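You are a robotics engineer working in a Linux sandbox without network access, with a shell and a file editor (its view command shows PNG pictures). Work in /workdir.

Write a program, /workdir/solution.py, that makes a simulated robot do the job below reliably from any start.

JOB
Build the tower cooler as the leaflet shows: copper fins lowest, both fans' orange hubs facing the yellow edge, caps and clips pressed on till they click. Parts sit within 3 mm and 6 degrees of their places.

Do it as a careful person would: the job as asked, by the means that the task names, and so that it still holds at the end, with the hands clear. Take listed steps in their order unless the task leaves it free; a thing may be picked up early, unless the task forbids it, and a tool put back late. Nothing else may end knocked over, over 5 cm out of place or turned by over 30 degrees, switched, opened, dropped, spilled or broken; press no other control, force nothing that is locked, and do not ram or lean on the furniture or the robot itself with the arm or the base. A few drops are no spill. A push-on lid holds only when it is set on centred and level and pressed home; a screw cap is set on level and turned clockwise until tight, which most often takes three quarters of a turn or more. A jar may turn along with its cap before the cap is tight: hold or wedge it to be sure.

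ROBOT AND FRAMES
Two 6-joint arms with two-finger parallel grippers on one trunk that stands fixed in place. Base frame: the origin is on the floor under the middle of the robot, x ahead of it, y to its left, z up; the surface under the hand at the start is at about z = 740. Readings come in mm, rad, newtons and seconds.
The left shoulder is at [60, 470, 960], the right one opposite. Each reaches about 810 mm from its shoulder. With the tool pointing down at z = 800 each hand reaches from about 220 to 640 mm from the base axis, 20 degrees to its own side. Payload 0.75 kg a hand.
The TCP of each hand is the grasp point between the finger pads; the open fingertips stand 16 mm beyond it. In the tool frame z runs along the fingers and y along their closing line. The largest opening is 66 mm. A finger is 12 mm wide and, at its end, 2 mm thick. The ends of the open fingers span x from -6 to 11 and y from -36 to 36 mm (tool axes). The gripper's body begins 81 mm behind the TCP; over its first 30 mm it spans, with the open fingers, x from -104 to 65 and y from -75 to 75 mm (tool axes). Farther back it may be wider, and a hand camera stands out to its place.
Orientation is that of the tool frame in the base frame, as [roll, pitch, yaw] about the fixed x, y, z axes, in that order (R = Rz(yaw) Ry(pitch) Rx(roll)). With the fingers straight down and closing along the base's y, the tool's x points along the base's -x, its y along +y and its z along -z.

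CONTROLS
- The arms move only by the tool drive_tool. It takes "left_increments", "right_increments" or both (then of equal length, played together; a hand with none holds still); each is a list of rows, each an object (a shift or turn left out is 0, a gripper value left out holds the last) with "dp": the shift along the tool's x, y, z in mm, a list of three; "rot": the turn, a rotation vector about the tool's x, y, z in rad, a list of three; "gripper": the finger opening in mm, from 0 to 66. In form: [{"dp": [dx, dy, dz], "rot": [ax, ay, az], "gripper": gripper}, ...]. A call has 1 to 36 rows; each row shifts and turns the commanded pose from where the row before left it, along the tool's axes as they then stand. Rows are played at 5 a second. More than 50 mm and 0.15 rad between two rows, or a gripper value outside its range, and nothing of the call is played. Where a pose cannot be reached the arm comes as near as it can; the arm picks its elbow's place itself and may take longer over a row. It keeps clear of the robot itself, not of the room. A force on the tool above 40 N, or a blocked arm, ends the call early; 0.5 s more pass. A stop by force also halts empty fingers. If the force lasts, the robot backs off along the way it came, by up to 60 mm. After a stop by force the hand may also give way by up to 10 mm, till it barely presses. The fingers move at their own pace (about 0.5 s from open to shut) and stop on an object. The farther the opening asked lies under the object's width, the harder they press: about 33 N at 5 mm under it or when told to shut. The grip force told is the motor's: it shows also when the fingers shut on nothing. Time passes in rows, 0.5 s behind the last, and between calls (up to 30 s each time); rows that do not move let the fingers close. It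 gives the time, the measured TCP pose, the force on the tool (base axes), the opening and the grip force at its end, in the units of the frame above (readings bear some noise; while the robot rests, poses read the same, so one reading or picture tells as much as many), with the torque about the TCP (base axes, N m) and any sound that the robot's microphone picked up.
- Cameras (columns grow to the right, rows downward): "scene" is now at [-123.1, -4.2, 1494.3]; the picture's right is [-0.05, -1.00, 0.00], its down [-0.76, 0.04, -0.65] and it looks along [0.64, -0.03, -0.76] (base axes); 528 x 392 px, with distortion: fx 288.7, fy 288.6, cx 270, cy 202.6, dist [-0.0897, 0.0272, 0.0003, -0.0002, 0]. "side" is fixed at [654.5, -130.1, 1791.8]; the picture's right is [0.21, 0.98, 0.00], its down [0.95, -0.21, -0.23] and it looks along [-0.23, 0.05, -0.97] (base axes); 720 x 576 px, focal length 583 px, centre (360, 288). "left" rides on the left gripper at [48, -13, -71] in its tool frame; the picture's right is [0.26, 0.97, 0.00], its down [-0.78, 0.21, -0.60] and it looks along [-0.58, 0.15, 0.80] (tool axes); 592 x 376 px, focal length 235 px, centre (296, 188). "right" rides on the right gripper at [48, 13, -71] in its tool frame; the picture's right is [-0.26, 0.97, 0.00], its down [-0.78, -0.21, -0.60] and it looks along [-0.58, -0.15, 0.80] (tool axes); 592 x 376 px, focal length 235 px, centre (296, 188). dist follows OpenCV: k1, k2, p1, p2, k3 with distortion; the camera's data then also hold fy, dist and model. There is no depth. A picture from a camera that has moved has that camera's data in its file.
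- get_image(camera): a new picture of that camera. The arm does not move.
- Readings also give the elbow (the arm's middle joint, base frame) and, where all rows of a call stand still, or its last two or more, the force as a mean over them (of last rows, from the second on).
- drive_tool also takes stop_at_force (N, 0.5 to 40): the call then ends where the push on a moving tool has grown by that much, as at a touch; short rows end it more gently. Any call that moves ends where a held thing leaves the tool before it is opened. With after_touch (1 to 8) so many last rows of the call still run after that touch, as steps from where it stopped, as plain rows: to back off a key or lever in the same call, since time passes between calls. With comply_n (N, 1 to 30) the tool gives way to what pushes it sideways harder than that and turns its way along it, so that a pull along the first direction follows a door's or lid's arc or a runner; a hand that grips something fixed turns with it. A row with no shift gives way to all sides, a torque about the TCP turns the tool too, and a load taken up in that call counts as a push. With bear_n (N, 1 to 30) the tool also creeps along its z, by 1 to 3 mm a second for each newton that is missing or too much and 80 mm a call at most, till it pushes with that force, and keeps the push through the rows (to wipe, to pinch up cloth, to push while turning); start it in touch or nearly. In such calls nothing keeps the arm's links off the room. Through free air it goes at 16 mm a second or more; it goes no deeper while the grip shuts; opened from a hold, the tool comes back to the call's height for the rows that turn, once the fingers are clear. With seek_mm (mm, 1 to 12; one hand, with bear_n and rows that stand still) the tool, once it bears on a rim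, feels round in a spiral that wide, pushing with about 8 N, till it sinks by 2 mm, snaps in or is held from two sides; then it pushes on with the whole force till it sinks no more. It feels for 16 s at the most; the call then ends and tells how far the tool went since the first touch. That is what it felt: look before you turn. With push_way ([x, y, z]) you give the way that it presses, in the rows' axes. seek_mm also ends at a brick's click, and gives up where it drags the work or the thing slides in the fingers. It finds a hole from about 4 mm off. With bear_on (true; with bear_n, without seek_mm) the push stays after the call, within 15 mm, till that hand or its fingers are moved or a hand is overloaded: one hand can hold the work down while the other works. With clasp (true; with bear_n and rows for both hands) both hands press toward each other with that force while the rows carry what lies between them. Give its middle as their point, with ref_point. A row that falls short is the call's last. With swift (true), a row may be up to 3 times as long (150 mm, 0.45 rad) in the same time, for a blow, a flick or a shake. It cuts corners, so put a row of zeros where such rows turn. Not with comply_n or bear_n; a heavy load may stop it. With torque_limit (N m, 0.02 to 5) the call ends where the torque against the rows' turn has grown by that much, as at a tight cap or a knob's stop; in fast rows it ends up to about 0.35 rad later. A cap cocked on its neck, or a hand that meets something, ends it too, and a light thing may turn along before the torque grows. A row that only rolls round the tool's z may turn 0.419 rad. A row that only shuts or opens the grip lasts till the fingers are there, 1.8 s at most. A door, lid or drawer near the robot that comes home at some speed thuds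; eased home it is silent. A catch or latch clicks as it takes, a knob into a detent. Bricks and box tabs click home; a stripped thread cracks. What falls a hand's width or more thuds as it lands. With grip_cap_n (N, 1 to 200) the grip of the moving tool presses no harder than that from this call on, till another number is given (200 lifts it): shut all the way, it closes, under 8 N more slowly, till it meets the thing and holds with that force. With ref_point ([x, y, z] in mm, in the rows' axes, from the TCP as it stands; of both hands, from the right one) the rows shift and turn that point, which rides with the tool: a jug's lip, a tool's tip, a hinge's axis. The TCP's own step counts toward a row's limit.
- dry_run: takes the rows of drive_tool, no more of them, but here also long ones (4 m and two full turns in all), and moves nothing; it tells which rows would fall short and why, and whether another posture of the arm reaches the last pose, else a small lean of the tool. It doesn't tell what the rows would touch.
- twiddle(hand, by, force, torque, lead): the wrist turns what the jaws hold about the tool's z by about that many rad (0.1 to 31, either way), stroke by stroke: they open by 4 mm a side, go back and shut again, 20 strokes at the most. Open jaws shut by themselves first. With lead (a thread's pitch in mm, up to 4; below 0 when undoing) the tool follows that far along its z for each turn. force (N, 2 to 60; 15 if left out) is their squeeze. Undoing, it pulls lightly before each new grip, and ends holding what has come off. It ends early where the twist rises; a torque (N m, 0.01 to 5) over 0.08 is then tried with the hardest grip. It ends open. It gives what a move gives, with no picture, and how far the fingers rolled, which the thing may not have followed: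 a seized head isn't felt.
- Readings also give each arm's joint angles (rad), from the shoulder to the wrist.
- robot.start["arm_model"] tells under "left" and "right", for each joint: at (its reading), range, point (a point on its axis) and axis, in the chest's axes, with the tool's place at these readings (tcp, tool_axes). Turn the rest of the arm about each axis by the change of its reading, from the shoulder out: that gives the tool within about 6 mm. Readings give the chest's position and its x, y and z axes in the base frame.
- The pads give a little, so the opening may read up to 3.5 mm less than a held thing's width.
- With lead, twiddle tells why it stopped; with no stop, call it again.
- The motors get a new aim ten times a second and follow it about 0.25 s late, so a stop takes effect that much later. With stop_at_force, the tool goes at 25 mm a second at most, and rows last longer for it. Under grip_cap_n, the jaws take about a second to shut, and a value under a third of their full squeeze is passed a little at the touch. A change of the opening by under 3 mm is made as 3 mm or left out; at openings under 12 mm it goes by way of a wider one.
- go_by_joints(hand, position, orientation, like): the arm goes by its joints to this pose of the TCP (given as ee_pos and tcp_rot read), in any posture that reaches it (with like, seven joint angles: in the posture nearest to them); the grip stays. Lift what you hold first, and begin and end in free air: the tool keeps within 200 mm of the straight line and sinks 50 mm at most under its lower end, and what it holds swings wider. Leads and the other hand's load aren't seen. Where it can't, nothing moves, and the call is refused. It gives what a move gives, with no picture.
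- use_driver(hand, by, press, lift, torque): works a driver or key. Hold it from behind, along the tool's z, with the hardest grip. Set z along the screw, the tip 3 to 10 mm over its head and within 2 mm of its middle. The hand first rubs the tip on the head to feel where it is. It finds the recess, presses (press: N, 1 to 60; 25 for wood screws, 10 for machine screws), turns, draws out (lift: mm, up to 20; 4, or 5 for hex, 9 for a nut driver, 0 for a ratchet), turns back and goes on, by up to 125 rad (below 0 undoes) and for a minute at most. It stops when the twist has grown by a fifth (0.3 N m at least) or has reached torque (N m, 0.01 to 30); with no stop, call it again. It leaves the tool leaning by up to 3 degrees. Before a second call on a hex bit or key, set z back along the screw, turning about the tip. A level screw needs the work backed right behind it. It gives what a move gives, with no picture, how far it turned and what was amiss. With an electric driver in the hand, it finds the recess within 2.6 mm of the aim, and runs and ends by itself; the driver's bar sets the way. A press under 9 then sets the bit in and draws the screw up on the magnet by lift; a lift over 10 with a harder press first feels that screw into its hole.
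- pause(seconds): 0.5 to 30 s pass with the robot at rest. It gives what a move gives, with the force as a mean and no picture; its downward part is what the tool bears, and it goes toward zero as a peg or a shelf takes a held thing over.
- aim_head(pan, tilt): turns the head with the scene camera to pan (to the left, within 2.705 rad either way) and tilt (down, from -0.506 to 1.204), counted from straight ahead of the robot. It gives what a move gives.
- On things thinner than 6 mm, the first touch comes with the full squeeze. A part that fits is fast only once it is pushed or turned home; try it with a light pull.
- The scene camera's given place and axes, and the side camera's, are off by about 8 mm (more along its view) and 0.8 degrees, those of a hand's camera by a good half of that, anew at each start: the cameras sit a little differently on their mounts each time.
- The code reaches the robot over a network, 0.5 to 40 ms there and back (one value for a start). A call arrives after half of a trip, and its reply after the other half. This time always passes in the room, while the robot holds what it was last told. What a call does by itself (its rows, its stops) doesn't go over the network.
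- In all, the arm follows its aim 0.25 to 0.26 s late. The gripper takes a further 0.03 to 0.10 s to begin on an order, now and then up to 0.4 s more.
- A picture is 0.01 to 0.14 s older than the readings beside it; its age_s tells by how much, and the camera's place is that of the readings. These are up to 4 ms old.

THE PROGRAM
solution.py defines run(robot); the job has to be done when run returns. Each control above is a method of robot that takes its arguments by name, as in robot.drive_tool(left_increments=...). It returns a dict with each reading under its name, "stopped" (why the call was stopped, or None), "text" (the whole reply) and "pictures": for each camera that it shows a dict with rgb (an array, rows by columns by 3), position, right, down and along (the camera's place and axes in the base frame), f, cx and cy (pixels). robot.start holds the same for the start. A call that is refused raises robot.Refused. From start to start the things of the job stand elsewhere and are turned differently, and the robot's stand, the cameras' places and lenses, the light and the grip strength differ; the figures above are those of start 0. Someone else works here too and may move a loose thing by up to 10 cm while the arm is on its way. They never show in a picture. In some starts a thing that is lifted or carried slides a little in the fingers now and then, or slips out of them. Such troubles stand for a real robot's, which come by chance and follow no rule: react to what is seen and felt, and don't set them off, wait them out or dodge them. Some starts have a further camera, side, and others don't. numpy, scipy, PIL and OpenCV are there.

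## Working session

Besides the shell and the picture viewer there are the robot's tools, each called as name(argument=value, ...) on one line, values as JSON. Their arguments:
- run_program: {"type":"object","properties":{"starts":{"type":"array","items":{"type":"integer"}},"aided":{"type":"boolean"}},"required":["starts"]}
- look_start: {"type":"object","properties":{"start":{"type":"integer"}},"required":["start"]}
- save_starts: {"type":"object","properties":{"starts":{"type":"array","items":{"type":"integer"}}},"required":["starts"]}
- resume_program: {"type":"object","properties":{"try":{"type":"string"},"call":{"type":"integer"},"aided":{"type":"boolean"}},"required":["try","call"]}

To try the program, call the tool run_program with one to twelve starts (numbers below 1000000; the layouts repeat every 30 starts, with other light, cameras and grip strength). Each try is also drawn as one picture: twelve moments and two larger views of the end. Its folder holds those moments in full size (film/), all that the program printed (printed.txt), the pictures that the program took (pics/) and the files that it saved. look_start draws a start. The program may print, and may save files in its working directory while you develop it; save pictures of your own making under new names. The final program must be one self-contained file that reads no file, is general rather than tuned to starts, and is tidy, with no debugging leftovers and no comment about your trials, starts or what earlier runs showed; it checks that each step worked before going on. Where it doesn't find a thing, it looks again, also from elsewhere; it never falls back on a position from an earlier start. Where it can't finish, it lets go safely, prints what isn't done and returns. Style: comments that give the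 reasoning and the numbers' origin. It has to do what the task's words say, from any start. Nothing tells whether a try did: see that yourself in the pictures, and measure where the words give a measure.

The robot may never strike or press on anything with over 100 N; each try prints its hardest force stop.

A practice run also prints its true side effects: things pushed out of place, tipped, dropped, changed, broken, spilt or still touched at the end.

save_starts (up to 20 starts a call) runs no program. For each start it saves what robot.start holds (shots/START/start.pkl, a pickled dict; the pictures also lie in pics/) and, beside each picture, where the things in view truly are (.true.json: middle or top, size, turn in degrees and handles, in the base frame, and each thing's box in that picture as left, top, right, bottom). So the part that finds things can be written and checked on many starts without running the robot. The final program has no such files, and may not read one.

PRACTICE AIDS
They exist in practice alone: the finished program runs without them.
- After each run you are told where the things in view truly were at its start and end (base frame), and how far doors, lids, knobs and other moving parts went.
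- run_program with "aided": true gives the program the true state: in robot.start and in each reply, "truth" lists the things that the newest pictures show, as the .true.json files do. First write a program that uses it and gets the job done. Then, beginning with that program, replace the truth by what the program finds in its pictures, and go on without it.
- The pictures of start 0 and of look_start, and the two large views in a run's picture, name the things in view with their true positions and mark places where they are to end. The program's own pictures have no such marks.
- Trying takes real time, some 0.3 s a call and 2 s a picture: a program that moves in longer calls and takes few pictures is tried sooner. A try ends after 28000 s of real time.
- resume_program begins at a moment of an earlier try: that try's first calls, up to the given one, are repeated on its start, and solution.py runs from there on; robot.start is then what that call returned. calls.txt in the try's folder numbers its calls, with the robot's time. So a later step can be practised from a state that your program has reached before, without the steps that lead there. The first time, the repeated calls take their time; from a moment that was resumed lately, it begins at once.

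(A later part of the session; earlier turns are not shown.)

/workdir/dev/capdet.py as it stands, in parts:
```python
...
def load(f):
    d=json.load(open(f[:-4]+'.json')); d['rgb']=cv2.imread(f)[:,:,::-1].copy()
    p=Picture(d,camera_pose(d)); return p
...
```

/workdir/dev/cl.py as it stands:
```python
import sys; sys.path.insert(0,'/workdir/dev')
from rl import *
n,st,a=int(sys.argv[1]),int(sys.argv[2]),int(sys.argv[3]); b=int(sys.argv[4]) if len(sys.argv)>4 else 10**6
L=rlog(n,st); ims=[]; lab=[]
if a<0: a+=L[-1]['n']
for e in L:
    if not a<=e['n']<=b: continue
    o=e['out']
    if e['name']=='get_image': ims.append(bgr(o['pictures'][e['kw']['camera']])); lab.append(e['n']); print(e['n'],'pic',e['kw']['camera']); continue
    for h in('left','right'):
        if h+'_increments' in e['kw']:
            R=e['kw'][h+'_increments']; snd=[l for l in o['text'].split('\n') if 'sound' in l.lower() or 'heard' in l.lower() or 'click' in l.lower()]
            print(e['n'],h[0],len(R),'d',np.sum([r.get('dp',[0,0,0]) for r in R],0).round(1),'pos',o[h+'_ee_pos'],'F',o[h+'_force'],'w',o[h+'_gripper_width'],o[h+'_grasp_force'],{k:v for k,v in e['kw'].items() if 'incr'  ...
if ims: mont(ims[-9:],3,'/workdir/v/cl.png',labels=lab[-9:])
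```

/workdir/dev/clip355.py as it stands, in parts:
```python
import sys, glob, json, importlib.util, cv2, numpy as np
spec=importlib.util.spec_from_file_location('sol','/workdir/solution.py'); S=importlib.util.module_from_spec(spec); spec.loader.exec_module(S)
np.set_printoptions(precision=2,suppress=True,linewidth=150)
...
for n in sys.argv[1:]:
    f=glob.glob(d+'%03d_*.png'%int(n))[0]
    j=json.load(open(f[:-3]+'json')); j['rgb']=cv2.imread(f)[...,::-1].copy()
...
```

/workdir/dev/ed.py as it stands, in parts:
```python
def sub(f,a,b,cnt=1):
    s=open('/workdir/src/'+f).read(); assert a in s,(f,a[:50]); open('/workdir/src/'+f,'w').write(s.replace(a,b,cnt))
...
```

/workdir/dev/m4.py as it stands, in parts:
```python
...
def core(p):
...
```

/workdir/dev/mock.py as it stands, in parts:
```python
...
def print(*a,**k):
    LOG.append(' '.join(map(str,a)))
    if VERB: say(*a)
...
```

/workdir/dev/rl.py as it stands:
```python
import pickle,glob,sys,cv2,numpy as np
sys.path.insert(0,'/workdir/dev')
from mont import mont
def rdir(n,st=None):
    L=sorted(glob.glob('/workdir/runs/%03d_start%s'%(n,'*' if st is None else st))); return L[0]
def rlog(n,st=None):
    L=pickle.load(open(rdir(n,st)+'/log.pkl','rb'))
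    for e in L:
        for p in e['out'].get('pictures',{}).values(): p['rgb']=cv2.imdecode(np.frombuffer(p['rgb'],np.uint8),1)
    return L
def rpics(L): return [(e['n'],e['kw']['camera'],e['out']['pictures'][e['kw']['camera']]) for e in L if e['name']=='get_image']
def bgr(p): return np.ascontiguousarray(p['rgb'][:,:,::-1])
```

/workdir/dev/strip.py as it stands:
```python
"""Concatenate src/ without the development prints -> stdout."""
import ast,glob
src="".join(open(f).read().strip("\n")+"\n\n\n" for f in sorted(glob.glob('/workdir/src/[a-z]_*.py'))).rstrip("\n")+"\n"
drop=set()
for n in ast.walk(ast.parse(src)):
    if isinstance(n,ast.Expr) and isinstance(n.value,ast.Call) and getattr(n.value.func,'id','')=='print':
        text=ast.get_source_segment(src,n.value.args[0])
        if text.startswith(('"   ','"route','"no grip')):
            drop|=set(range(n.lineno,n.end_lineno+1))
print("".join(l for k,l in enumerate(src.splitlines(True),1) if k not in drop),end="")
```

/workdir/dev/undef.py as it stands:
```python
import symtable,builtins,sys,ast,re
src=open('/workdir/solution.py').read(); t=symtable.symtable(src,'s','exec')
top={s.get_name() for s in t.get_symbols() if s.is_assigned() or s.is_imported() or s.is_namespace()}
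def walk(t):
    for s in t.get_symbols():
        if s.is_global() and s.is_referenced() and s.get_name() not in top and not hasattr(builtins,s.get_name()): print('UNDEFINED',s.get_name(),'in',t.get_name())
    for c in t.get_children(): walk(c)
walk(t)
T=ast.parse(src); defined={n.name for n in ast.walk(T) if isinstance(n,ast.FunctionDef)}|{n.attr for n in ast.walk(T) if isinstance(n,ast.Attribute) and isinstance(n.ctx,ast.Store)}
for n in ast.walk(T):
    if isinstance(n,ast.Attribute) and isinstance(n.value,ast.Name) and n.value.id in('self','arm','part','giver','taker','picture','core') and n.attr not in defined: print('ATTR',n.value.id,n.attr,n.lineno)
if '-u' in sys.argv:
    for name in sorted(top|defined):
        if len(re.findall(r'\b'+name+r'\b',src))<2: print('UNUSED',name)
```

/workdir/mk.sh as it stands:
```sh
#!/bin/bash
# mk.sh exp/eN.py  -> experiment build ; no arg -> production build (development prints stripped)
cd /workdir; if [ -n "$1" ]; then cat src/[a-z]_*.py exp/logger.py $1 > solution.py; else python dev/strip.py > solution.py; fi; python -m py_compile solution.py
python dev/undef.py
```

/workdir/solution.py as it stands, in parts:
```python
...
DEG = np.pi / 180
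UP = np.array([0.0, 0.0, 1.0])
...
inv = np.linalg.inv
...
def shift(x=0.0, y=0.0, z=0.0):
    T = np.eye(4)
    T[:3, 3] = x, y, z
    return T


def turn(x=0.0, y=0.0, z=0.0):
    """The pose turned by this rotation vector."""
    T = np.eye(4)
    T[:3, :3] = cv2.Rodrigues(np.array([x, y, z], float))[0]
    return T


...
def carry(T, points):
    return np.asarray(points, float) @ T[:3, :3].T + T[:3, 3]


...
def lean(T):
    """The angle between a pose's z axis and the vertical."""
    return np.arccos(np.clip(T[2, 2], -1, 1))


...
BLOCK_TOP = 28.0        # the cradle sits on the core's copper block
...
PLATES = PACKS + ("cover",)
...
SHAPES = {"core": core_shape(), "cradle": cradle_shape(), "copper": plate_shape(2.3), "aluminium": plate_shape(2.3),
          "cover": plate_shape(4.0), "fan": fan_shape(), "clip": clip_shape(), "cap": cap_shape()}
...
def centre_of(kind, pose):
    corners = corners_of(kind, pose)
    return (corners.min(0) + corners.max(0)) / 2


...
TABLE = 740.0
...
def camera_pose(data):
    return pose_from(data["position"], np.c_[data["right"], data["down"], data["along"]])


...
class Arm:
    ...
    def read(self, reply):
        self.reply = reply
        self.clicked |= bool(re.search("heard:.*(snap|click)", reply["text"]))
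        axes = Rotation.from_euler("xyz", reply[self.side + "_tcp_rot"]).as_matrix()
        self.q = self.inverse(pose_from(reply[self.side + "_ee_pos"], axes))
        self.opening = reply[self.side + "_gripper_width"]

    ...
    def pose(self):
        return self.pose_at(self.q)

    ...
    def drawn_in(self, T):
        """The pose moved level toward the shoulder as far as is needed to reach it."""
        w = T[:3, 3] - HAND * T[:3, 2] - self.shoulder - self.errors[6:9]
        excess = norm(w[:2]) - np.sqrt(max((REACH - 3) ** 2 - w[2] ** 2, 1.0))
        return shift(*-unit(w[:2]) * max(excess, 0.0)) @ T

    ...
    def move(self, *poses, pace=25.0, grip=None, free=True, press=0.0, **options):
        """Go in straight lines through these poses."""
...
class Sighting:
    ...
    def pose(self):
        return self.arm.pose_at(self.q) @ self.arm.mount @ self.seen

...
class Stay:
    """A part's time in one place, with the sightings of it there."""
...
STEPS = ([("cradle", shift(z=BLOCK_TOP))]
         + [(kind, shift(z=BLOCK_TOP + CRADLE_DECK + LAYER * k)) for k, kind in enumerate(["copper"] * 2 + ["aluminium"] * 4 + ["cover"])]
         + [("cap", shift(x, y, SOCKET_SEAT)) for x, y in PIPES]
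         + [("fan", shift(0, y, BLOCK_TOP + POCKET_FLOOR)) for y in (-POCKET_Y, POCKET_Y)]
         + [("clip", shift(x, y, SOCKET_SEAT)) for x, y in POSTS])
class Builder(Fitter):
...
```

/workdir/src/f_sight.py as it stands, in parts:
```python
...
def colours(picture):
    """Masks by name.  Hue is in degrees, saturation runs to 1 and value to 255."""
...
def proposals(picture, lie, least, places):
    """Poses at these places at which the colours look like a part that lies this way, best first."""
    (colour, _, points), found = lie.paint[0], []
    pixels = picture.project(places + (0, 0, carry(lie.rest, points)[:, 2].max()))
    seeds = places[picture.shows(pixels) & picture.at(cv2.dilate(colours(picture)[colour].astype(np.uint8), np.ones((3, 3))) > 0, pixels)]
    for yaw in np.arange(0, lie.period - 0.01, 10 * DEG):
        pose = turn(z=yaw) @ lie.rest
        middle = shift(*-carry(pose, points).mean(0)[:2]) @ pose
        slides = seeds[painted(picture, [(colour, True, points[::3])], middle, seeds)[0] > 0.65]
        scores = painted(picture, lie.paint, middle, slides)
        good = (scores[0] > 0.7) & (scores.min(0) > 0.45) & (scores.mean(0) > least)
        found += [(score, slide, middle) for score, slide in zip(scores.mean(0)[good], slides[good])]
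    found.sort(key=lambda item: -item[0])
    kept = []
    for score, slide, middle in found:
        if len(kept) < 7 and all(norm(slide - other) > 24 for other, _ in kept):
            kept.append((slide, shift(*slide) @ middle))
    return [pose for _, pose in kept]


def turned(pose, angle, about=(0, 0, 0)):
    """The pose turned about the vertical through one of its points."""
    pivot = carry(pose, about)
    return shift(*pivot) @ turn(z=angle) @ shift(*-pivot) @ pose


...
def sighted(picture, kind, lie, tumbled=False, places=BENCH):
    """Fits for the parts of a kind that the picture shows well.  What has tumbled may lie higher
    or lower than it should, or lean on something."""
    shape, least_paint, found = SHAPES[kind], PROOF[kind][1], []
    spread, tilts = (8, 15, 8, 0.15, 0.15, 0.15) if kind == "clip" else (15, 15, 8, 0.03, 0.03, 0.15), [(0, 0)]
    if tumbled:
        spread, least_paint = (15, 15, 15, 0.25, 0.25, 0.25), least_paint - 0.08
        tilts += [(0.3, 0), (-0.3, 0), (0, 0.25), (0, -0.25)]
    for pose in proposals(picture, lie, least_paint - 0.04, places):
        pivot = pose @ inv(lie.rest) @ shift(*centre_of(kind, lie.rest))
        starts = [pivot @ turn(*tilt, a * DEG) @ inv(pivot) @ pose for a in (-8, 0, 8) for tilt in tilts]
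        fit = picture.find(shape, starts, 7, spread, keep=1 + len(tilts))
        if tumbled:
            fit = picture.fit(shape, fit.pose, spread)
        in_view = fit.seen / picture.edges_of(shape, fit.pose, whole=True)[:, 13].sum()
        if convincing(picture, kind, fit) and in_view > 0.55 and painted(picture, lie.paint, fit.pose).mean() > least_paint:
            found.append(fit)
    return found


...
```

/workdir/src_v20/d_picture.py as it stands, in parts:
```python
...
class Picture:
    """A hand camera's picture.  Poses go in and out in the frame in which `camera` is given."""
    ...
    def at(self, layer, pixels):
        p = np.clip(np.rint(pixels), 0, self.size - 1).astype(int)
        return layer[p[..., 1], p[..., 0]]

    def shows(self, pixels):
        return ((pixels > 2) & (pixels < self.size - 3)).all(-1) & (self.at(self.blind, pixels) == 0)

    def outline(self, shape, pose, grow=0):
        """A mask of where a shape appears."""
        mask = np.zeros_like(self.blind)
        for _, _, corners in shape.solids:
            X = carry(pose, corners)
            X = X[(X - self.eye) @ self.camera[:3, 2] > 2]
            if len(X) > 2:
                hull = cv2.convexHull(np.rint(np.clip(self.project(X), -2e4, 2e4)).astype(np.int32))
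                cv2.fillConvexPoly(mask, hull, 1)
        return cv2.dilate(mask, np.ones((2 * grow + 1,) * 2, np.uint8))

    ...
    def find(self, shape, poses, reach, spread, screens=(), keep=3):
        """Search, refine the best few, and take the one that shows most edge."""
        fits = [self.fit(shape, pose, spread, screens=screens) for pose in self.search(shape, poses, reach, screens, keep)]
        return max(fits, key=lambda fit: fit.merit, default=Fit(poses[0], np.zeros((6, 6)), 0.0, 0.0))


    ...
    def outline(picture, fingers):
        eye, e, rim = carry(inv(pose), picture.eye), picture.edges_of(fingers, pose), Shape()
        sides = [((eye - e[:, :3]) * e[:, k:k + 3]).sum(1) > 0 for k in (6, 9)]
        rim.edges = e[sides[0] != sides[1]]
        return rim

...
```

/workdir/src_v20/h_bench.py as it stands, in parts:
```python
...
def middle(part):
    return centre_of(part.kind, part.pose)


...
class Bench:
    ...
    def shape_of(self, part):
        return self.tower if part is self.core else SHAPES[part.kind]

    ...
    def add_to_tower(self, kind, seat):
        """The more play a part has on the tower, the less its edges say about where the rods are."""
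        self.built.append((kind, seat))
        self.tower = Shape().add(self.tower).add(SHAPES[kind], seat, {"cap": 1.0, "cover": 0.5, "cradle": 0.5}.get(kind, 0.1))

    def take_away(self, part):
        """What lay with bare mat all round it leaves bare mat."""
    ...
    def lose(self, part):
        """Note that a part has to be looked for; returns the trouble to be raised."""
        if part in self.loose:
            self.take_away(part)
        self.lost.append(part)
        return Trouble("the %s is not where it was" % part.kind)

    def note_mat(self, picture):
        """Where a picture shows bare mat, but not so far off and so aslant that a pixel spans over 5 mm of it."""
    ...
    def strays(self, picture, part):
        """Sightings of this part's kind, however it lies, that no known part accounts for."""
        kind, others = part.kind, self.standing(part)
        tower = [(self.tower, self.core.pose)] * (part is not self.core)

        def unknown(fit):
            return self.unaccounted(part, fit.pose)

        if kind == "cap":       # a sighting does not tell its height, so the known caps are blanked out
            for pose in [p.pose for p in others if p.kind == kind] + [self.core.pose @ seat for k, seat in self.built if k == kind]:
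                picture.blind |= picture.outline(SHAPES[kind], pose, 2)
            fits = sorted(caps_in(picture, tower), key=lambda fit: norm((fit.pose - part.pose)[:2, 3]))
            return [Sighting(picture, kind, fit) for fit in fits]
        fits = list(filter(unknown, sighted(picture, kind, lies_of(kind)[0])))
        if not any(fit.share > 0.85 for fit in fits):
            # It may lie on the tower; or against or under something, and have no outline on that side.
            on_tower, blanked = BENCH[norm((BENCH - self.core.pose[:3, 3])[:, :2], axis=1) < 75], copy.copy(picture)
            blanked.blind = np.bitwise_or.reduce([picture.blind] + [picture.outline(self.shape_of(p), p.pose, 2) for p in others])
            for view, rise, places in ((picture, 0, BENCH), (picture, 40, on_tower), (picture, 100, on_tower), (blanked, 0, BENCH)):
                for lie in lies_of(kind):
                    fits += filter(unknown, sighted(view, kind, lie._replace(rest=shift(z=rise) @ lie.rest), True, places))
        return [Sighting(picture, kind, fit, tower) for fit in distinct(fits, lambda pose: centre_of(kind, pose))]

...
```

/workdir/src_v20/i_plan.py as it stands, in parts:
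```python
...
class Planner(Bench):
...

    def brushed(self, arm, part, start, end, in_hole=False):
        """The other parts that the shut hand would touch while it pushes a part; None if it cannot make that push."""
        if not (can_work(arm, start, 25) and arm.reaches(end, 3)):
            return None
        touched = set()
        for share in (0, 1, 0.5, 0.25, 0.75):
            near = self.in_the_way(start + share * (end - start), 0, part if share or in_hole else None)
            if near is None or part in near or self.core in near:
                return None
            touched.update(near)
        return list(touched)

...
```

View /workdir/v/pics.png

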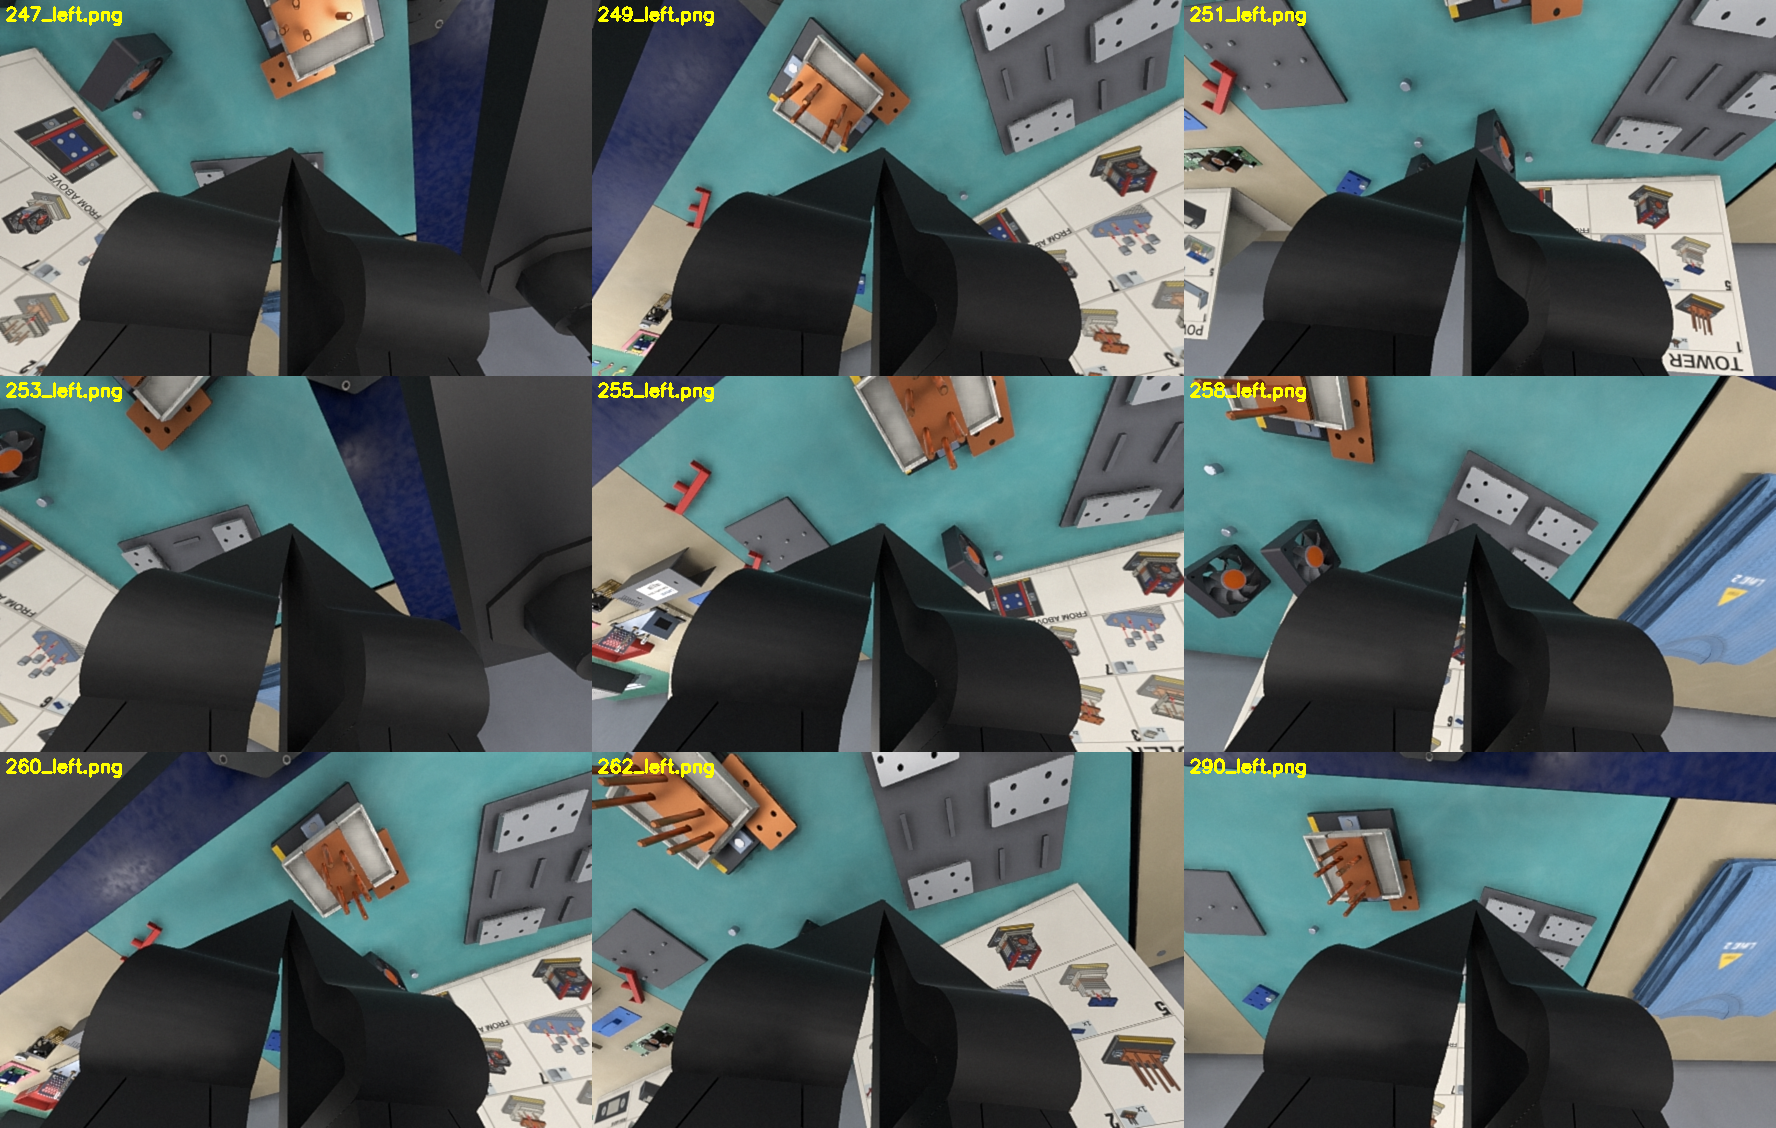

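```bash
cd /workdir && python - <<'EOF'
exec(open('/workdir/dev/ed.py').read())
sub('d_picture.py','''    def outline(self, shape, pose, grow=0):
        """A mask of where a shape appears."""
        mask = np.zeros_like(self.blind)
        for _, _, corners in shape.solids:
            X = carry(pose, corners)
            X = X[(X - self.eye) @ self.camera[:3, 2] > 2]
            if len(X) > 2:
''','''    def outline(self, shape, pose, grow=0, floor=-np.inf):
        """A mask of where a shape appears, less those of its pieces that stay under the floor."""
        mask = np.zeros_like(self.blind)
        for _, _, corners in shape.solids:
            X = carry(pose, corners)
            X = X[(X - self.eye) @ self.camera[:3, 2] > 2]
            if len(X) > 2 and X[:, 2].max() > floor:
''')
sub('h_bench.py','''            blanked.blind = np.bitwise_or.reduce([picture.blind] + [picture.outline(self.shape_of(p), p.pose, 2) for p in others])
''','''            floor = TABLE + 20 * (kind in PLATES)       # a plate can slide onto the core's base, and under the cradle
            blanked.blind = np.bitwise_or.reduce([picture.blind] + [picture.outline(self.shape_of(p), p.pose, 2, floor * (p is self.core)) for p in others])
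''')
sub('f_sight.py','''in_view > 0.55 and painted''','''in_view > (0.4 if tumbled else 0.55) and painted''')
sub('i_plan.py','''    def brushed(self''','''    def way_out(self, part):
        """The shortest level shift that gets a part out from under the tower's overhang."""
        points = carry(part.pose, SHAPES[part.kind].edges[:, :3])

        def depth(move):
            return self.tower.depth(carry(inv(self.core.pose), points + move)).max()

        most = max(depth(0), 0) + 1.5
        moves = (carry(turn(z=angle * DEG), (reach, 0, 0)) for reach in range(0, 61, 6) for angle in range(0, 360, 15))
        return next((1.3 * move for move in moves if all(depth(share * move + rise * UP) < most for share, rise in
                                                         ((1, 25), (1, 12), (1, 6), (1, 0), (0.6, 0), (0.3, 0)))), np.zeros(3))

    def brushed(self''')
sub('j_skills.py','''        self.take_away(part)
        arm.move(arm.drawn_in(shift(z=25) @ arm.pose), pace=8)
''','''        self.take_away(part)
        if middle(part)[2] < TABLE + BLOCK_TOP + 5 and self.way_out(part).any():
            arm.move(shift(*self.way_out(part) + UP) @ arm.pose, pace=8, free=False)
        arm.move(arm.drawn_in(shift(z=25) @ arm.pose), pace=8)
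''')
EOF
./mk.sh; cat > dev/p348.py <<'EOF'
import sys, glob, json, importlib.util, cv2, numpy as np, time
spec=importlib.util.spec_from_file_location('sol','/workdir/solution.py'); S=importlib.util.module_from_spec(spec); spec.loader.exec_module(S)
np.set_printoptions(precision=1,suppress=True,linewidth=150)
d='/workdir/runs/093_start348/pics/'
b=S.Builder.__new__(S.Builder); b.loose=[]; b.lost=[]; b.built=[]; b.dead_ends=[]; b.tower=S.SHAPES['core']; b.core=S.Stay('core',S.shift(350,4,740)@S.turn(z=6*S.DEG))
for k,s in S.STEPS[:2]: b.add_to_tower(k,s)
class A: pass
S.Sighting.__init__=lambda self,p,kind,fit,screens=(): self.__dict__.update(fit=fit)
true=b.core.pose.copy()
for n in sys.argv[1:]:
    f=glob.glob(d+'%03d_*.png'%int(n))[0]
    j=json.load(open(f[:-3]+'json')); j['rgb']=cv2.imread(f)[...,::-1].copy()
    p=S.Picture(j,S.camera_pose(j)); p.blind[150:,120:480]=1
    fit=p.find(b.tower,[S.turned(true,a*S.DEG) for a in (-6,0,6)],40,(20,20,20,.08,.08,.1)); fit=p.fit(b.tower,fit.pose,(20,20,20,.08,.08,.1))
    p.camera=true@S.inv(fit.pose)@p.camera
    t=time.time(); part=S.Stay('copper',S.shift(385,51,756))
    out=b.strays(p,part)
    print(n,'tower %.2f'%fit.share,'%.1fs'%(time.time()-t),[(S.centre_of('copper',s.fit.pose),round(S.lean(s.fit.pose)/S.DEG),round(s.fit.share,2),round(s.fit.seen)) for s in out])
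part=S.Stay('copper',S.shift(385,51,756)@S.turn(z=4*S.DEG)); t=time.time(); print(b.way_out(part),time.time()-t)
for P in (S.shift(485,51,740),S.shift(350,85,740),S.shift(360,65,745)@S.turn(z=6*S.DEG)@S.turn(x=-25*S.DEG)): print(b.way_out(S.Stay('copper',P)))
EOF
python dev/p348.py 244 247 249 253 255 258 260 262 290 2>&1 | cut -c1-250
```

```text
244 tower 0.78 1.4s []
247 tower 0.80 1.1s []
249 tower 0.78 1.3s []
253 tower 0.48 0.5s []
255 tower 0.74 1.3s []
258 tower 0.79 0.9s []
260 tower 0.72 1.2s [(array([388.8,  50.7, 761.6]), 12, 0.85, 90)]
262 tower 0.65 1.8s [(array([384.3,  51.3, 763.4]), 6, 0.86, 145)]
290 tower 0.68 1.3s [(array([349.8,   3.5, 793. ]), 6, 0.78, 225)]
[ 0. 39.  0.] 0.13394951820373535
[0. 0. 0.]
[0. 0. 0.]
[0. 0. 0.]
```

```bash
cd /workdir && python - <<'EOF'
exec(open('/workdir/dev/ed.py').read())
sub('f_sight.py','''    seeds = places[picture.shows(pixels) & picture.at(cv2.dilate(colours(picture)[colour].astype(np.uint8), np.ones((3, 3))) > 0, pixels)]
''','''    seen = (colours(picture)[colour] & (picture.blind == 0)).astype(np.uint8)
    seeds = cv2.dilate(seen, np.ones((3, 3))) | cv2.dilate(seen, np.ones((25, 25))) & picture.blind     # its middle may be hidden
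    seeds = places[((pixels > 2) & (pixels < picture.size - 3)).all(1) & (picture.at(seeds, pixels) > 0)]
''')
EOF
./mk.sh; python dev/p348.py 244 247 249 253 255 258 260 262 290 2>&1 | cut -c1-250 | head -9
```

```text
244 tower 0.78 1.5s [(array([383.9,  50.5, 760. ]), 4, 0.9, 140)]
247 tower 0.80 1.2s [(array([384.1,  50.3, 766.2]), 4, 0.93, 120)]
249 tower 0.78 1.4s [(array([384.2,  50.3, 760.2]), 5, 0.92, 144)]
253 tower 0.48 0.5s []
255 tower 0.74 1.3s []
258 tower 0.79 0.9s [(array([383.8,  52. , 761.8]), 2, 0.92, 142)]
260 tower 0.72 1.3s [(array([388.8,  50.7, 761.6]), 12, 0.85, 90)]
262 tower 0.65 1.8s [(array([384.3,  51.3, 763.5]), 6, 0.86, 144)]
290 tower 0.68 1.4s [(array([349.8,   3.5, 793. ]), 6, 0.78, 225)]
```

```bash
cd /workdir && cat exp/full.py | head -20; ./mk.sh exp/full.py
```

```text
def run(robot):
    r = Logged(robot); job(r, Builder(r))
```

run_program(starts=[348,354,355], aided=true)

```text
start 348: the program ran to its end; ended at 998 s after 690 calls; force stops 0; side effects: none; picture: runs/094_start348/film.png
truly, at the start (base frame, mm): cooler core middle [380.0, 10.0, 796.0], turned 2.0 degrees; fan cradle middle [357.0, -134.0, 751.0], turned 97.0 degrees; copper fin pack middle [502.0, 204.0, 759.0], turned -104.0 degrees; copper fin pack middle [601.0, 291.0, 759.0], turned -104.0 degrees; aluminium fin pack middle [455.0, 327.0, 759.0], turned -104.0 degrees; aluminium fin pack middle [575.0, 186.0, 759.0], turned -104.0 degrees; aluminium fin pack middle [429.0, 222.0, 759.0], turned -104.0 degrees; aluminium fin pack middle [528.0, 309.0, 759.0], turned -104.0 degrees; top cover middle [678.0, -308.0, 744.0], turned 131.0 degrees; cooler fan middle [642.0, -133.0, 780.0], turned -156.0 degrees; cooler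 fan middle [568.0, -10.0, 780.0], turned -160.0 degrees; pipe cap middle [667.0, -275.0, 754.0], turned 30.0 degrees; pipe cap middle [576.0, -134.0, 746.0], turned -103.0 degrees; pipe cap middle [482.0, -120.0, 746.0], turned -153.0 degrees; pipe cap middle [618.0, 38.0, 746.0], turned -175.0 degrees; fan clip middle [464.0, -379.0, 750.0], turned -59.0 degrees
truly, at the end (base frame, mm): cooler core middle [349.0, 2.0, 796.0], turned 3.0 degrees; fan cradle middle [348.0, 2.0, 779.0], turned 2.0 degrees; copper fin pack middle [348.0, 2.0, 788.0], turned 2.0 degrees; copper fin pack middle [348.0, 2.0, 797.0], turned 3.0 degrees; aluminium fin pack middle [349.0, 2.0, 814.0], turned 3.0 degrees; aluminium fin pack middle [348.0, 2.0, 830.0], turned 3.0 degrees; aluminium fin pack middle [348.0, 2.0, 805.0], turned 3.0 degrees; aluminium fin pack middle [348.0, 2.0, 822.0], turned 3.0 degrees; top cover middle [349.0, 2.0, 839.0], turned -177.0 degrees; cooler fan middle [347.0, 37.0, 817.0], turned 3.0 degrees; cooler fan middle [350.0, -33.0, 817.0], turned 3.0 degrees; pipe cap middle [366.0, -10.0, 850.0], turned 66.0 degrees; pipe cap middle [331.0, 13.0, 850.0], turned -65.0 degrees; pipe cap middle [332.0, -11.0, 850.0], turned -131.0 degrees; pipe cap middle [365.0, 14.0, 850.0], turned -173.0 degrees; fan clip middle [315.0, 0.0, 856.0], turned 3.0 degrees
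690 built 16 cpu 64

start 354: the program ran to its end; ended at 1025 s after 734 calls; force stops 0; side effects: none; picture: runs/094_start354/film.png
truly, at the start (base frame, mm): cooler core middle [452.0, 4.0, 796.0], turned -93.0 degrees; fan cradle middle [412.0, -133.0, 751.0], turned -87.0 degrees; copper fin pack middle [388.0, 203.0, 759.0], turned -76.0 degrees; copper fin pack middle [434.0, 326.0, 759.0], turned -76.0 degrees; aluminium fin pack middle [289.0, 290.0, 759.0], turned -76.0 degrees; aluminium fin pack middle [460.0, 221.0, 759.0], turned -76.0 degrees; aluminium fin pack middle [315.0, 185.0, 759.0], turned -76.0 degrees; aluminium fin pack middle [361.0, 308.0, 759.0], turned -76.0 degrees; top cover middle [557.0, -33.0, 744.0], turned -93.0 degrees; cooler fan middle [305.0, 17.0, 780.0], turned -139.0 degrees; cooler fan middle [531.0, -146.0, 780.0], turned -23.0 degrees; pipe cap middle [368.0, -224.0, 754.0], turned -165.0 degrees; pipe cap middle [332.0, -58.0, 746.0], turned -164.0 degrees; pipe cap middle [602.0, -310.0, 746.0], turned -112.0 degrees; pipe cap middle [604.0, -95.0, 746.0], turned 13.0 degrees; fan clip middle [536.0, -254.0, 746.0], turned -159.0 degrees
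truly, at the end (base frame, mm): cooler core middle [339.0, 9.0, 796.0], turned -91.0 degrees; fan cradle middle [338.0, 9.0, 779.0], turned -91.0 degrees; copper fin pack middle [339.0, 9.0, 788.0], turned -91.0 degrees; copper fin pack middle [339.0, 9.0, 797.0], turned -91.0 degrees; aluminium fin pack middle [339.0, 9.0, 814.0], turned -91.0 degrees; aluminium fin pack middle [339.0, 9.0, 822.0], turned -91.0 degrees; aluminium fin pack middle [339.0, 9.0, 805.0], turned -91.0 degrees; aluminium fin pack middle [339.0, 9.0, 830.0], turned -91.0 degrees; top cover middle [338.0, 10.0, 839.0], turned -91.0 degrees; cooler fan middle [303.0, 10.0, 817.0], turned -91.0 degrees; cooler fan middle [374.0, 9.0, 817.0], turned -91.0 degrees; pipe cap middle [327.0, -8.0, 850.0], turned -152.0 degrees; pipe cap middle [351.0, 26.0, 850.0], turned -146.0 degrees; pipe cap middle [327.0, 26.0, 850.0], turned -70.0 degrees; pipe cap middle [351.0, -8.0, 850.0], turned 42.0 degrees; fan clip middle [339.0, 43.0, 856.0], turned 89.0 degrees
73 Once more, as the cap is not where it was.
734 built 16 cpu 68

start 355: the program ran to its end; ended at 1222 s after 822 calls; force stops 0; side effects: none; picture: runs/094_start355/film.png
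truly, at the start (base frame, mm): cooler core middle [572.0, 127.0, 796.0], turned -36.0 degrees; fan cradle middle [356.0, -35.0, 751.0], turned 173.0 degrees; copper fin pack middle [451.0, 306.0, 759.0], turned -107.0 degrees; copper fin pack middle [554.0, 388.0, 759.0], turned -107.0 degrees; aluminium fin pack middle [410.0, 431.0, 759.0], turned -107.0 degrees; aluminium fin pack middle [523.0, 285.0, 759.0], turned -107.0 degrees; aluminium fin pack middle [380.0, 328.0, 759.0], turned -107.0 degrees; aluminium fin pack middle [482.0, 410.0, 759.0], turned -107.0 degrees; top cover middle [492.0, -39.0, 744.0], turned -121.0 degrees; cooler fan middle [450.0, 74.0, 780.0], turned -76.0 degrees; cooler fan middle [713.0, -169.0, 780.0], turned 16.0 degrees; pipe cap middle [409.0, -167.0, 754.0], turned 73.0 degrees; pipe cap middle [324.0, 171.0, 746.0], turned -95.0 degrees; pipe cap middle [276.0, -164.0, 746.0], turned 133.0 degrees; pipe cap middle [348.0, 72.0, 746.0], turned -177.0 degrees; fan clip middle [425.0, -288.0, 746.0], turned 83.0 degrees
truly, at the end (base frame, mm): cooler core middle [474.0, 138.0, 796.0], turned -32.0 degrees; fan cradle middle [473.0, 139.0, 779.0], turned 148.0 degrees; copper fin pack middle [474.0, 139.0, 797.0], turned -32.0 degrees; copper fin pack middle [473.0, 139.0, 788.0], turned 148.0 degrees; aluminium fin pack middle [474.0, 139.0, 805.0], turned 148.0 degrees; aluminium fin pack middle [474.0, 139.0, 830.0], turned -32.0 degrees; aluminium fin pack middle [474.0, 138.0, 822.0], turned -32.0 degrees; aluminium fin pack middle [473.0, 139.0, 814.0], turned 148.0 degrees; top cover middle [474.0, 139.0, 839.0], turned -32.0 degrees; cooler fan middle [455.0, 108.0, 817.0], turned -32.0 degrees; cooler fan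 middle [492.0, 169.0, 817.0], turned -32.0 degrees; pipe cap middle [466.0, 158.0, 850.0], turned 28.0 degrees; pipe cap middle [453.0, 137.0, 850.0], turned -95.0 degrees; pipe cap middle [482.0, 119.0, 850.0], turned 178.0 degrees; pipe cap middle [494.0, 140.0, 850.0], turned 5.0 degrees; fan clip middle [503.0, 120.0, 856.0], turned -33.0 degrees
764 Once more, as the clip is not where it was.
822 built 16 cpu 94
```

```bash
cd /workdir; awk '$1>=735' runs/094_start355/debug.txt | cut -c1-220 | head -50; ls runs/094_start355/*.pkl runs/094_start348/*.pkl | xargs -n1 basename | tr '\n' ' '; grep -n "def load_state" -A22 exp/*.py | grep -v "^--" | cut -d- -f3- | head -60
```

```text
 735    stir 6.7 -> 5.8 [ 0.99 -0.62] [-1.5, 1.2, -0.1] False
 736    stir 5.8 -> 2.7 [ 0.79 -0.78] [2.8, -2.0, 0.7] False
 737    push 6 [ 1.17 -0.48  1.81] [2.9, -2.1, 6.0] 8.8 False
 738    push 9 [ 1.18 -0.37  1.71] [-0.1, -0.9, 9.4] 8.8 False
 739    push 12 [ 1.27 -0.38  1.42] [3.5, -2.1, 14.4] 8.8 False
 740    push 14 [ 1.27 -0.28  1.42] [2.5, -2.0, 15.4] 8.8 False
 742    load clip 0.79 120 [-0.09 -0.    0.25 -0.02  0.16  0.21]
 742    hangs clip 0.6691506618134808
 745    measure core 0.68 483 [ 2.51 -0.17  3.23  0.02 -0.4  -0.02] [0.   0.14 0.67]
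 745    over_seat clip 0.73 235 0 [-0.33 -0.05 -0.36 -0.43 -0.3   0.12]
 745    near [-0.33 -0.05 -0.36 -0.43 -0.3   0.12]
 753    hover h 2 miss [-0.13  0.58  3.23]
 755    push 6 [ 0.15 -0.23 -0.1 ] [1.8, -1.3, 8.8] 0.0 False
 756    push 10 [ 0.26 -0.35 -0.38] [2.0, -2.1, 13.8] 0.0 False
 757    heard: snap
 757    push 14 [-0.14 -0.07 -1.07] [0.8, -1.1, 15.4] 0.0 True
 759   STEP 15 clip
 762    measure clip 0.6 192 [-7.52  2.66  3.15  1.09 -2.12  1.5 ] [0.9  0.83]
 764    measure clip 0.47 156 [ 3.85 -0.81  1.69  1.43  1.82 -2.91] [0.8  0.61]
 764 Once more, as the clip is not where it was.
 771    examine clip [ 430.87 -283.77  745.34] 92 [[(0.79, False), (0.79, False), (0.73, False), (0.84, False)], [(0.89, True), (0.79, False), (0.69, False), (0.92, False)], [(0.76, True), (0.73, False), (0.68, False), (
 775    examine clip [ 430.84 -283.78  745.37] 93 [[(0.79, False), (0.79, False), (0.73, False), (0.84, False)], [(0.89, True), (0.79, False), (0.69, False), (0.92, False)], [(0.76, True), (0.73, False), (0.68, False), (
 777    measure clip 0.81 205 [ 0.95 -0.08 -0.58  0.03 -0.01 -0.04] [0.95 0.94]
 779    measure clip 0.79 184 [ 0.01 -0.32  0.04  0.03 -0.17 -0.13] [0.9  0.78]
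 783    pick clip right pitch 0 skew 0 miss [-0.29 -1.13 -0.17] width 8.8 9.3 33.3
 785    load clip 0.7 99 [ 0.52  0.42 -0.16  0.18 -1.02 -0.05]
 785    meeting right [330. -80. 950.] 119.99999999999999 45.0
 787    load clip 0.63 100 [ 0.22 -0.03 -0.17 -0.49  0.35  0.11]
 789    sees 0.79 254 [-1.12 -0.79 -1.97 -0.41  2.3   0.6 ]
 791    sees 0.71 237 [ 0.43 -1.52  0.76  0.16  0.23 -0.16]
 797    took [-0.08  0.28  0.48  0.07 -0.05  0.15] 9.0
 801    load clip 0.83 117 [-0.28 -0.28 -0.22  0.08 -0.08  0.39]
 803    load clip 0.79 117 [ 0.28 -0.03  0.45 -0.22 -0.24 -0.09]
 803    measure core 0.71 305 [ 0.42  0.07 -1.33  0.06 -0.08  0.06] [0.   0.5  0.83]
 807    hover h 6 miss [0.11 0.38 7.06]
 808    sinks to 5.0: 6.6 [-0.35 -0.02 -0.23  0.04  0.19] False
 809    stir 6.6 -> 2.8 [-0.51  0.67] [-2.6, 2.9, 0.2] False
 810    push 6 [-0.01  0.57  0.12] [2.6, -3.1, 10.0] 8.8 False
 811    push 9 [-0.01  0.57  0.13] [1.4, -0.8, 11.2] 8.8 False
 812    push 12 [-0.01  0.56  0.04] [-2.2, 1.7, 12.8] 8.8 False
 813    heard: snap
 813    push 14 [ 0.2   0.55 -0.74] [2.0, -0.5, 13.8] 8.8 True
 822 built 16 cpu 94
log.pkl state_114.pkl state_150.pkl state_174.pkl state_198.pkl state_222.pkl state_272.pkl state_294.pkl state_335.pkl state_359.pkl state_383.pkl state_405.pkl state_449.pkl state_50.pkl state_527.pkl state_583.pkl state_627.pkl state_683.pkl log.pkl state_230.pkl state_254.pkl state_275.pkl state_297.pkl state_321.pkl state_342.pkl state_365.pkl state_424.pkl state_448.pkl state_492.pkl state_536.pkl state_54.pkl state_582.pkl state_641.pkl state_699.pkl state_759.pkl state_815.pkl exp/logger.py:28:def load_state(r, run, start, n):
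    import glob
    d = pickle.load(open(glob.glob('/workdir/runs/%03d_start%d/state_%d.pkl' % (run, start, n))[0], 'rb'))
    real = Arm.__init__
    def fake(s, robot, side):
        s.grip = 0; s.__dict__.update(next(a for a in d['arms'] if a['side'] == side)); s.robot = robot; s.load = s.taken = s.grasp = s.held = s.hold = s.picture = None; s.clicked = False
    Arm.__init__ = fake; b = Builder(r); Arm.__init__ = real
    parts = [Stay(k, T) for k, T in d['parts']]; b.core = next(p for p in parts if p.kind == 'core'); b.loose = [p for p in parts if p.kind != 'core']; b.mat = d['mat']
    for p, (h, f) in zip(parts, d.get('extra', ())): p.rest, p.flat = (h if np.ndim(h) else level(p.pose, h) if f else p.pose), f
    b.sited = d.get('sited', True); b.lost = [Stay(k, T) for k, T in d.get('lost', ())]
    for k, T in d['built']: b.add_to_tower(k, T)
    if 'props' in d: b.note_props(d['props'])
    else:
        first = min(int(f.split('_')[-1][:-4]) for f in glob.glob('/workdir/runs/%03d_start%d/state_*.pkl' % (run, start)))
        if n == first: b.find_props()
        else: b.note_props(load_state(None, run, start, first).props & ~broad(b.mat))
    if r is not None: r.n = n
    return b
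def tru(r, kind): return [(t['centre'], t['yaw'], t['tilt'], t['foot_top_z']) for t in r.truth if NAME.get(t['name']) == kind]
def job(r, b, upto=16, survey=True):
    t = time.process_time()
    try:
        if survey: b.survey(); print('  survey', len(b.loose), [p.kind for p in b.lost])
```

```bash
cd /workdir && python dev/cl.py 94 355 745 772 | cut -c1-200
```

```text
745 pic left
746 l 1 d [-4.9  1.6 -6.1] pos [441.7, 153.2, 908.5] F [-0.2, 0.7, -1.1] w 0.0 25.6   
747 l 1 d [ 0.7 -4.8 18.3] pos [442.0, 152.4, 906.4] F [0.5, 0.7, 0.8] w 0.0 25.2   
748 l 1 d [-1.1 -1.2  6.1] pos [439.8, 151.3, 900.0] F [1.2, -0.8, 1.3] w 0.0 26.0   
749 l 1 d [4.5 0.6 2.8] pos [439.5, 151.8, 897.9] F [-0.3, -1.4, 0.6] w 0.0 25.6   
750 l 1 d [1.9 0.4 2.7] pos [439.7, 152.9, 894.8] F [1.0, -0.5, 1.2] w 0.0 25.8   
751 l 1 d [-2.4  1.9 -0.2] pos [439.8, 152.4, 892.8] F [-1.9, 1.1, 1.2] w 0.0 26.0   
752 l 1 d [ 0.4 -0.5 -3.1] pos [441.1, 152.3, 890.7] F [1.5, -1.5, 0.1] w 0.0 25.9   
753 l 1 d [-0.7  1.7  2.4] pos [440.4, 153.0, 892.1] F [-3.2, 2.6, -0.2] w 0.0 25.6   
754 l 5 d [ 0.4 -2.9  9.2] pos [441.4, 151.7, 887.4] F [1.5, 0.3, 1.6] w 0.0 26.1   
755 l 2 d [ 1.4 -3.3  5.9] pos [440.6, 152.4, 885.8] F [1.8, -1.3, 8.8] w 0.0 24.9   
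756 l 2 d [ 0.8 -2.3  6.9] pos [440.7, 152.3, 885.5] F [2.0, -2.1, 13.8] w 0.0 26.4   
757 l 2 d [ 0.7 -2.2  5.3] pos [440.3, 152.6, 884.8] F [0.8, -1.1, 15.4] w 0.0 25.6   ['heard: snap']
758 l 2 d [ -3.    9.3 -24.7] pos [440.3, 152.4, 884.9] F [1.4, -2.2, 3.0] w 0.0 26.0   
759 l 1 d [ -0.6   2.3 -30.6] pos [439.5, 153.6, 906.3] F [-1.2, -0.3, -1.9] w 0.0 25.3   
760 l 21 d [421.2 -12.2 -58.8] pos [271.4, 510.5, 960.3] F [3.1, 0.2, 0.4] w 0.0 25.7   
761 r 17 d [-301.1   59.3  109.2] pos [425.6, -300.3, 828.2] F [0.3, -0.4, 0.0] w 25.8 0.1   
762 pic right
763 r 5 d [-12.5   0.4  44.5] pos [424.8, -293.4, 780.2] F [0.7, 1.0, 0.8] w 25.8 0.0   
764 pic right
765 r 11 d [  12.    -6.1 -126.8] pos [422.3, -294.9, 894.2] F [-0.4, -0.3, -2.5] w 25.8 0.1   
766 r 12 d [  28.6    4.8 -108. ] pos [404.5, -304.7, 1003.1] F [-0.1, 0.3, -1.1] w 0.0 25.6   
767 pic right
768 r 10 d [-69.2   3.9  77.6] pos [471.1, -294.6, 933.8] F [-4.3, -1.4, 0.0] w 0.0 26.0   
769 pic right
770 r 10 d [101.8  11.4  -6.7] pos [375.8, -283.1, 937.8] F [3.9, 1.5, 0.0] w 0.0 25.8   
771 pic right
772 r 14 d [-98.9   2.7   8.5] pos [472.8, -291.5, 930.8] F [-3.7, -2.0, -0.3] w 0.0 25.9   
```

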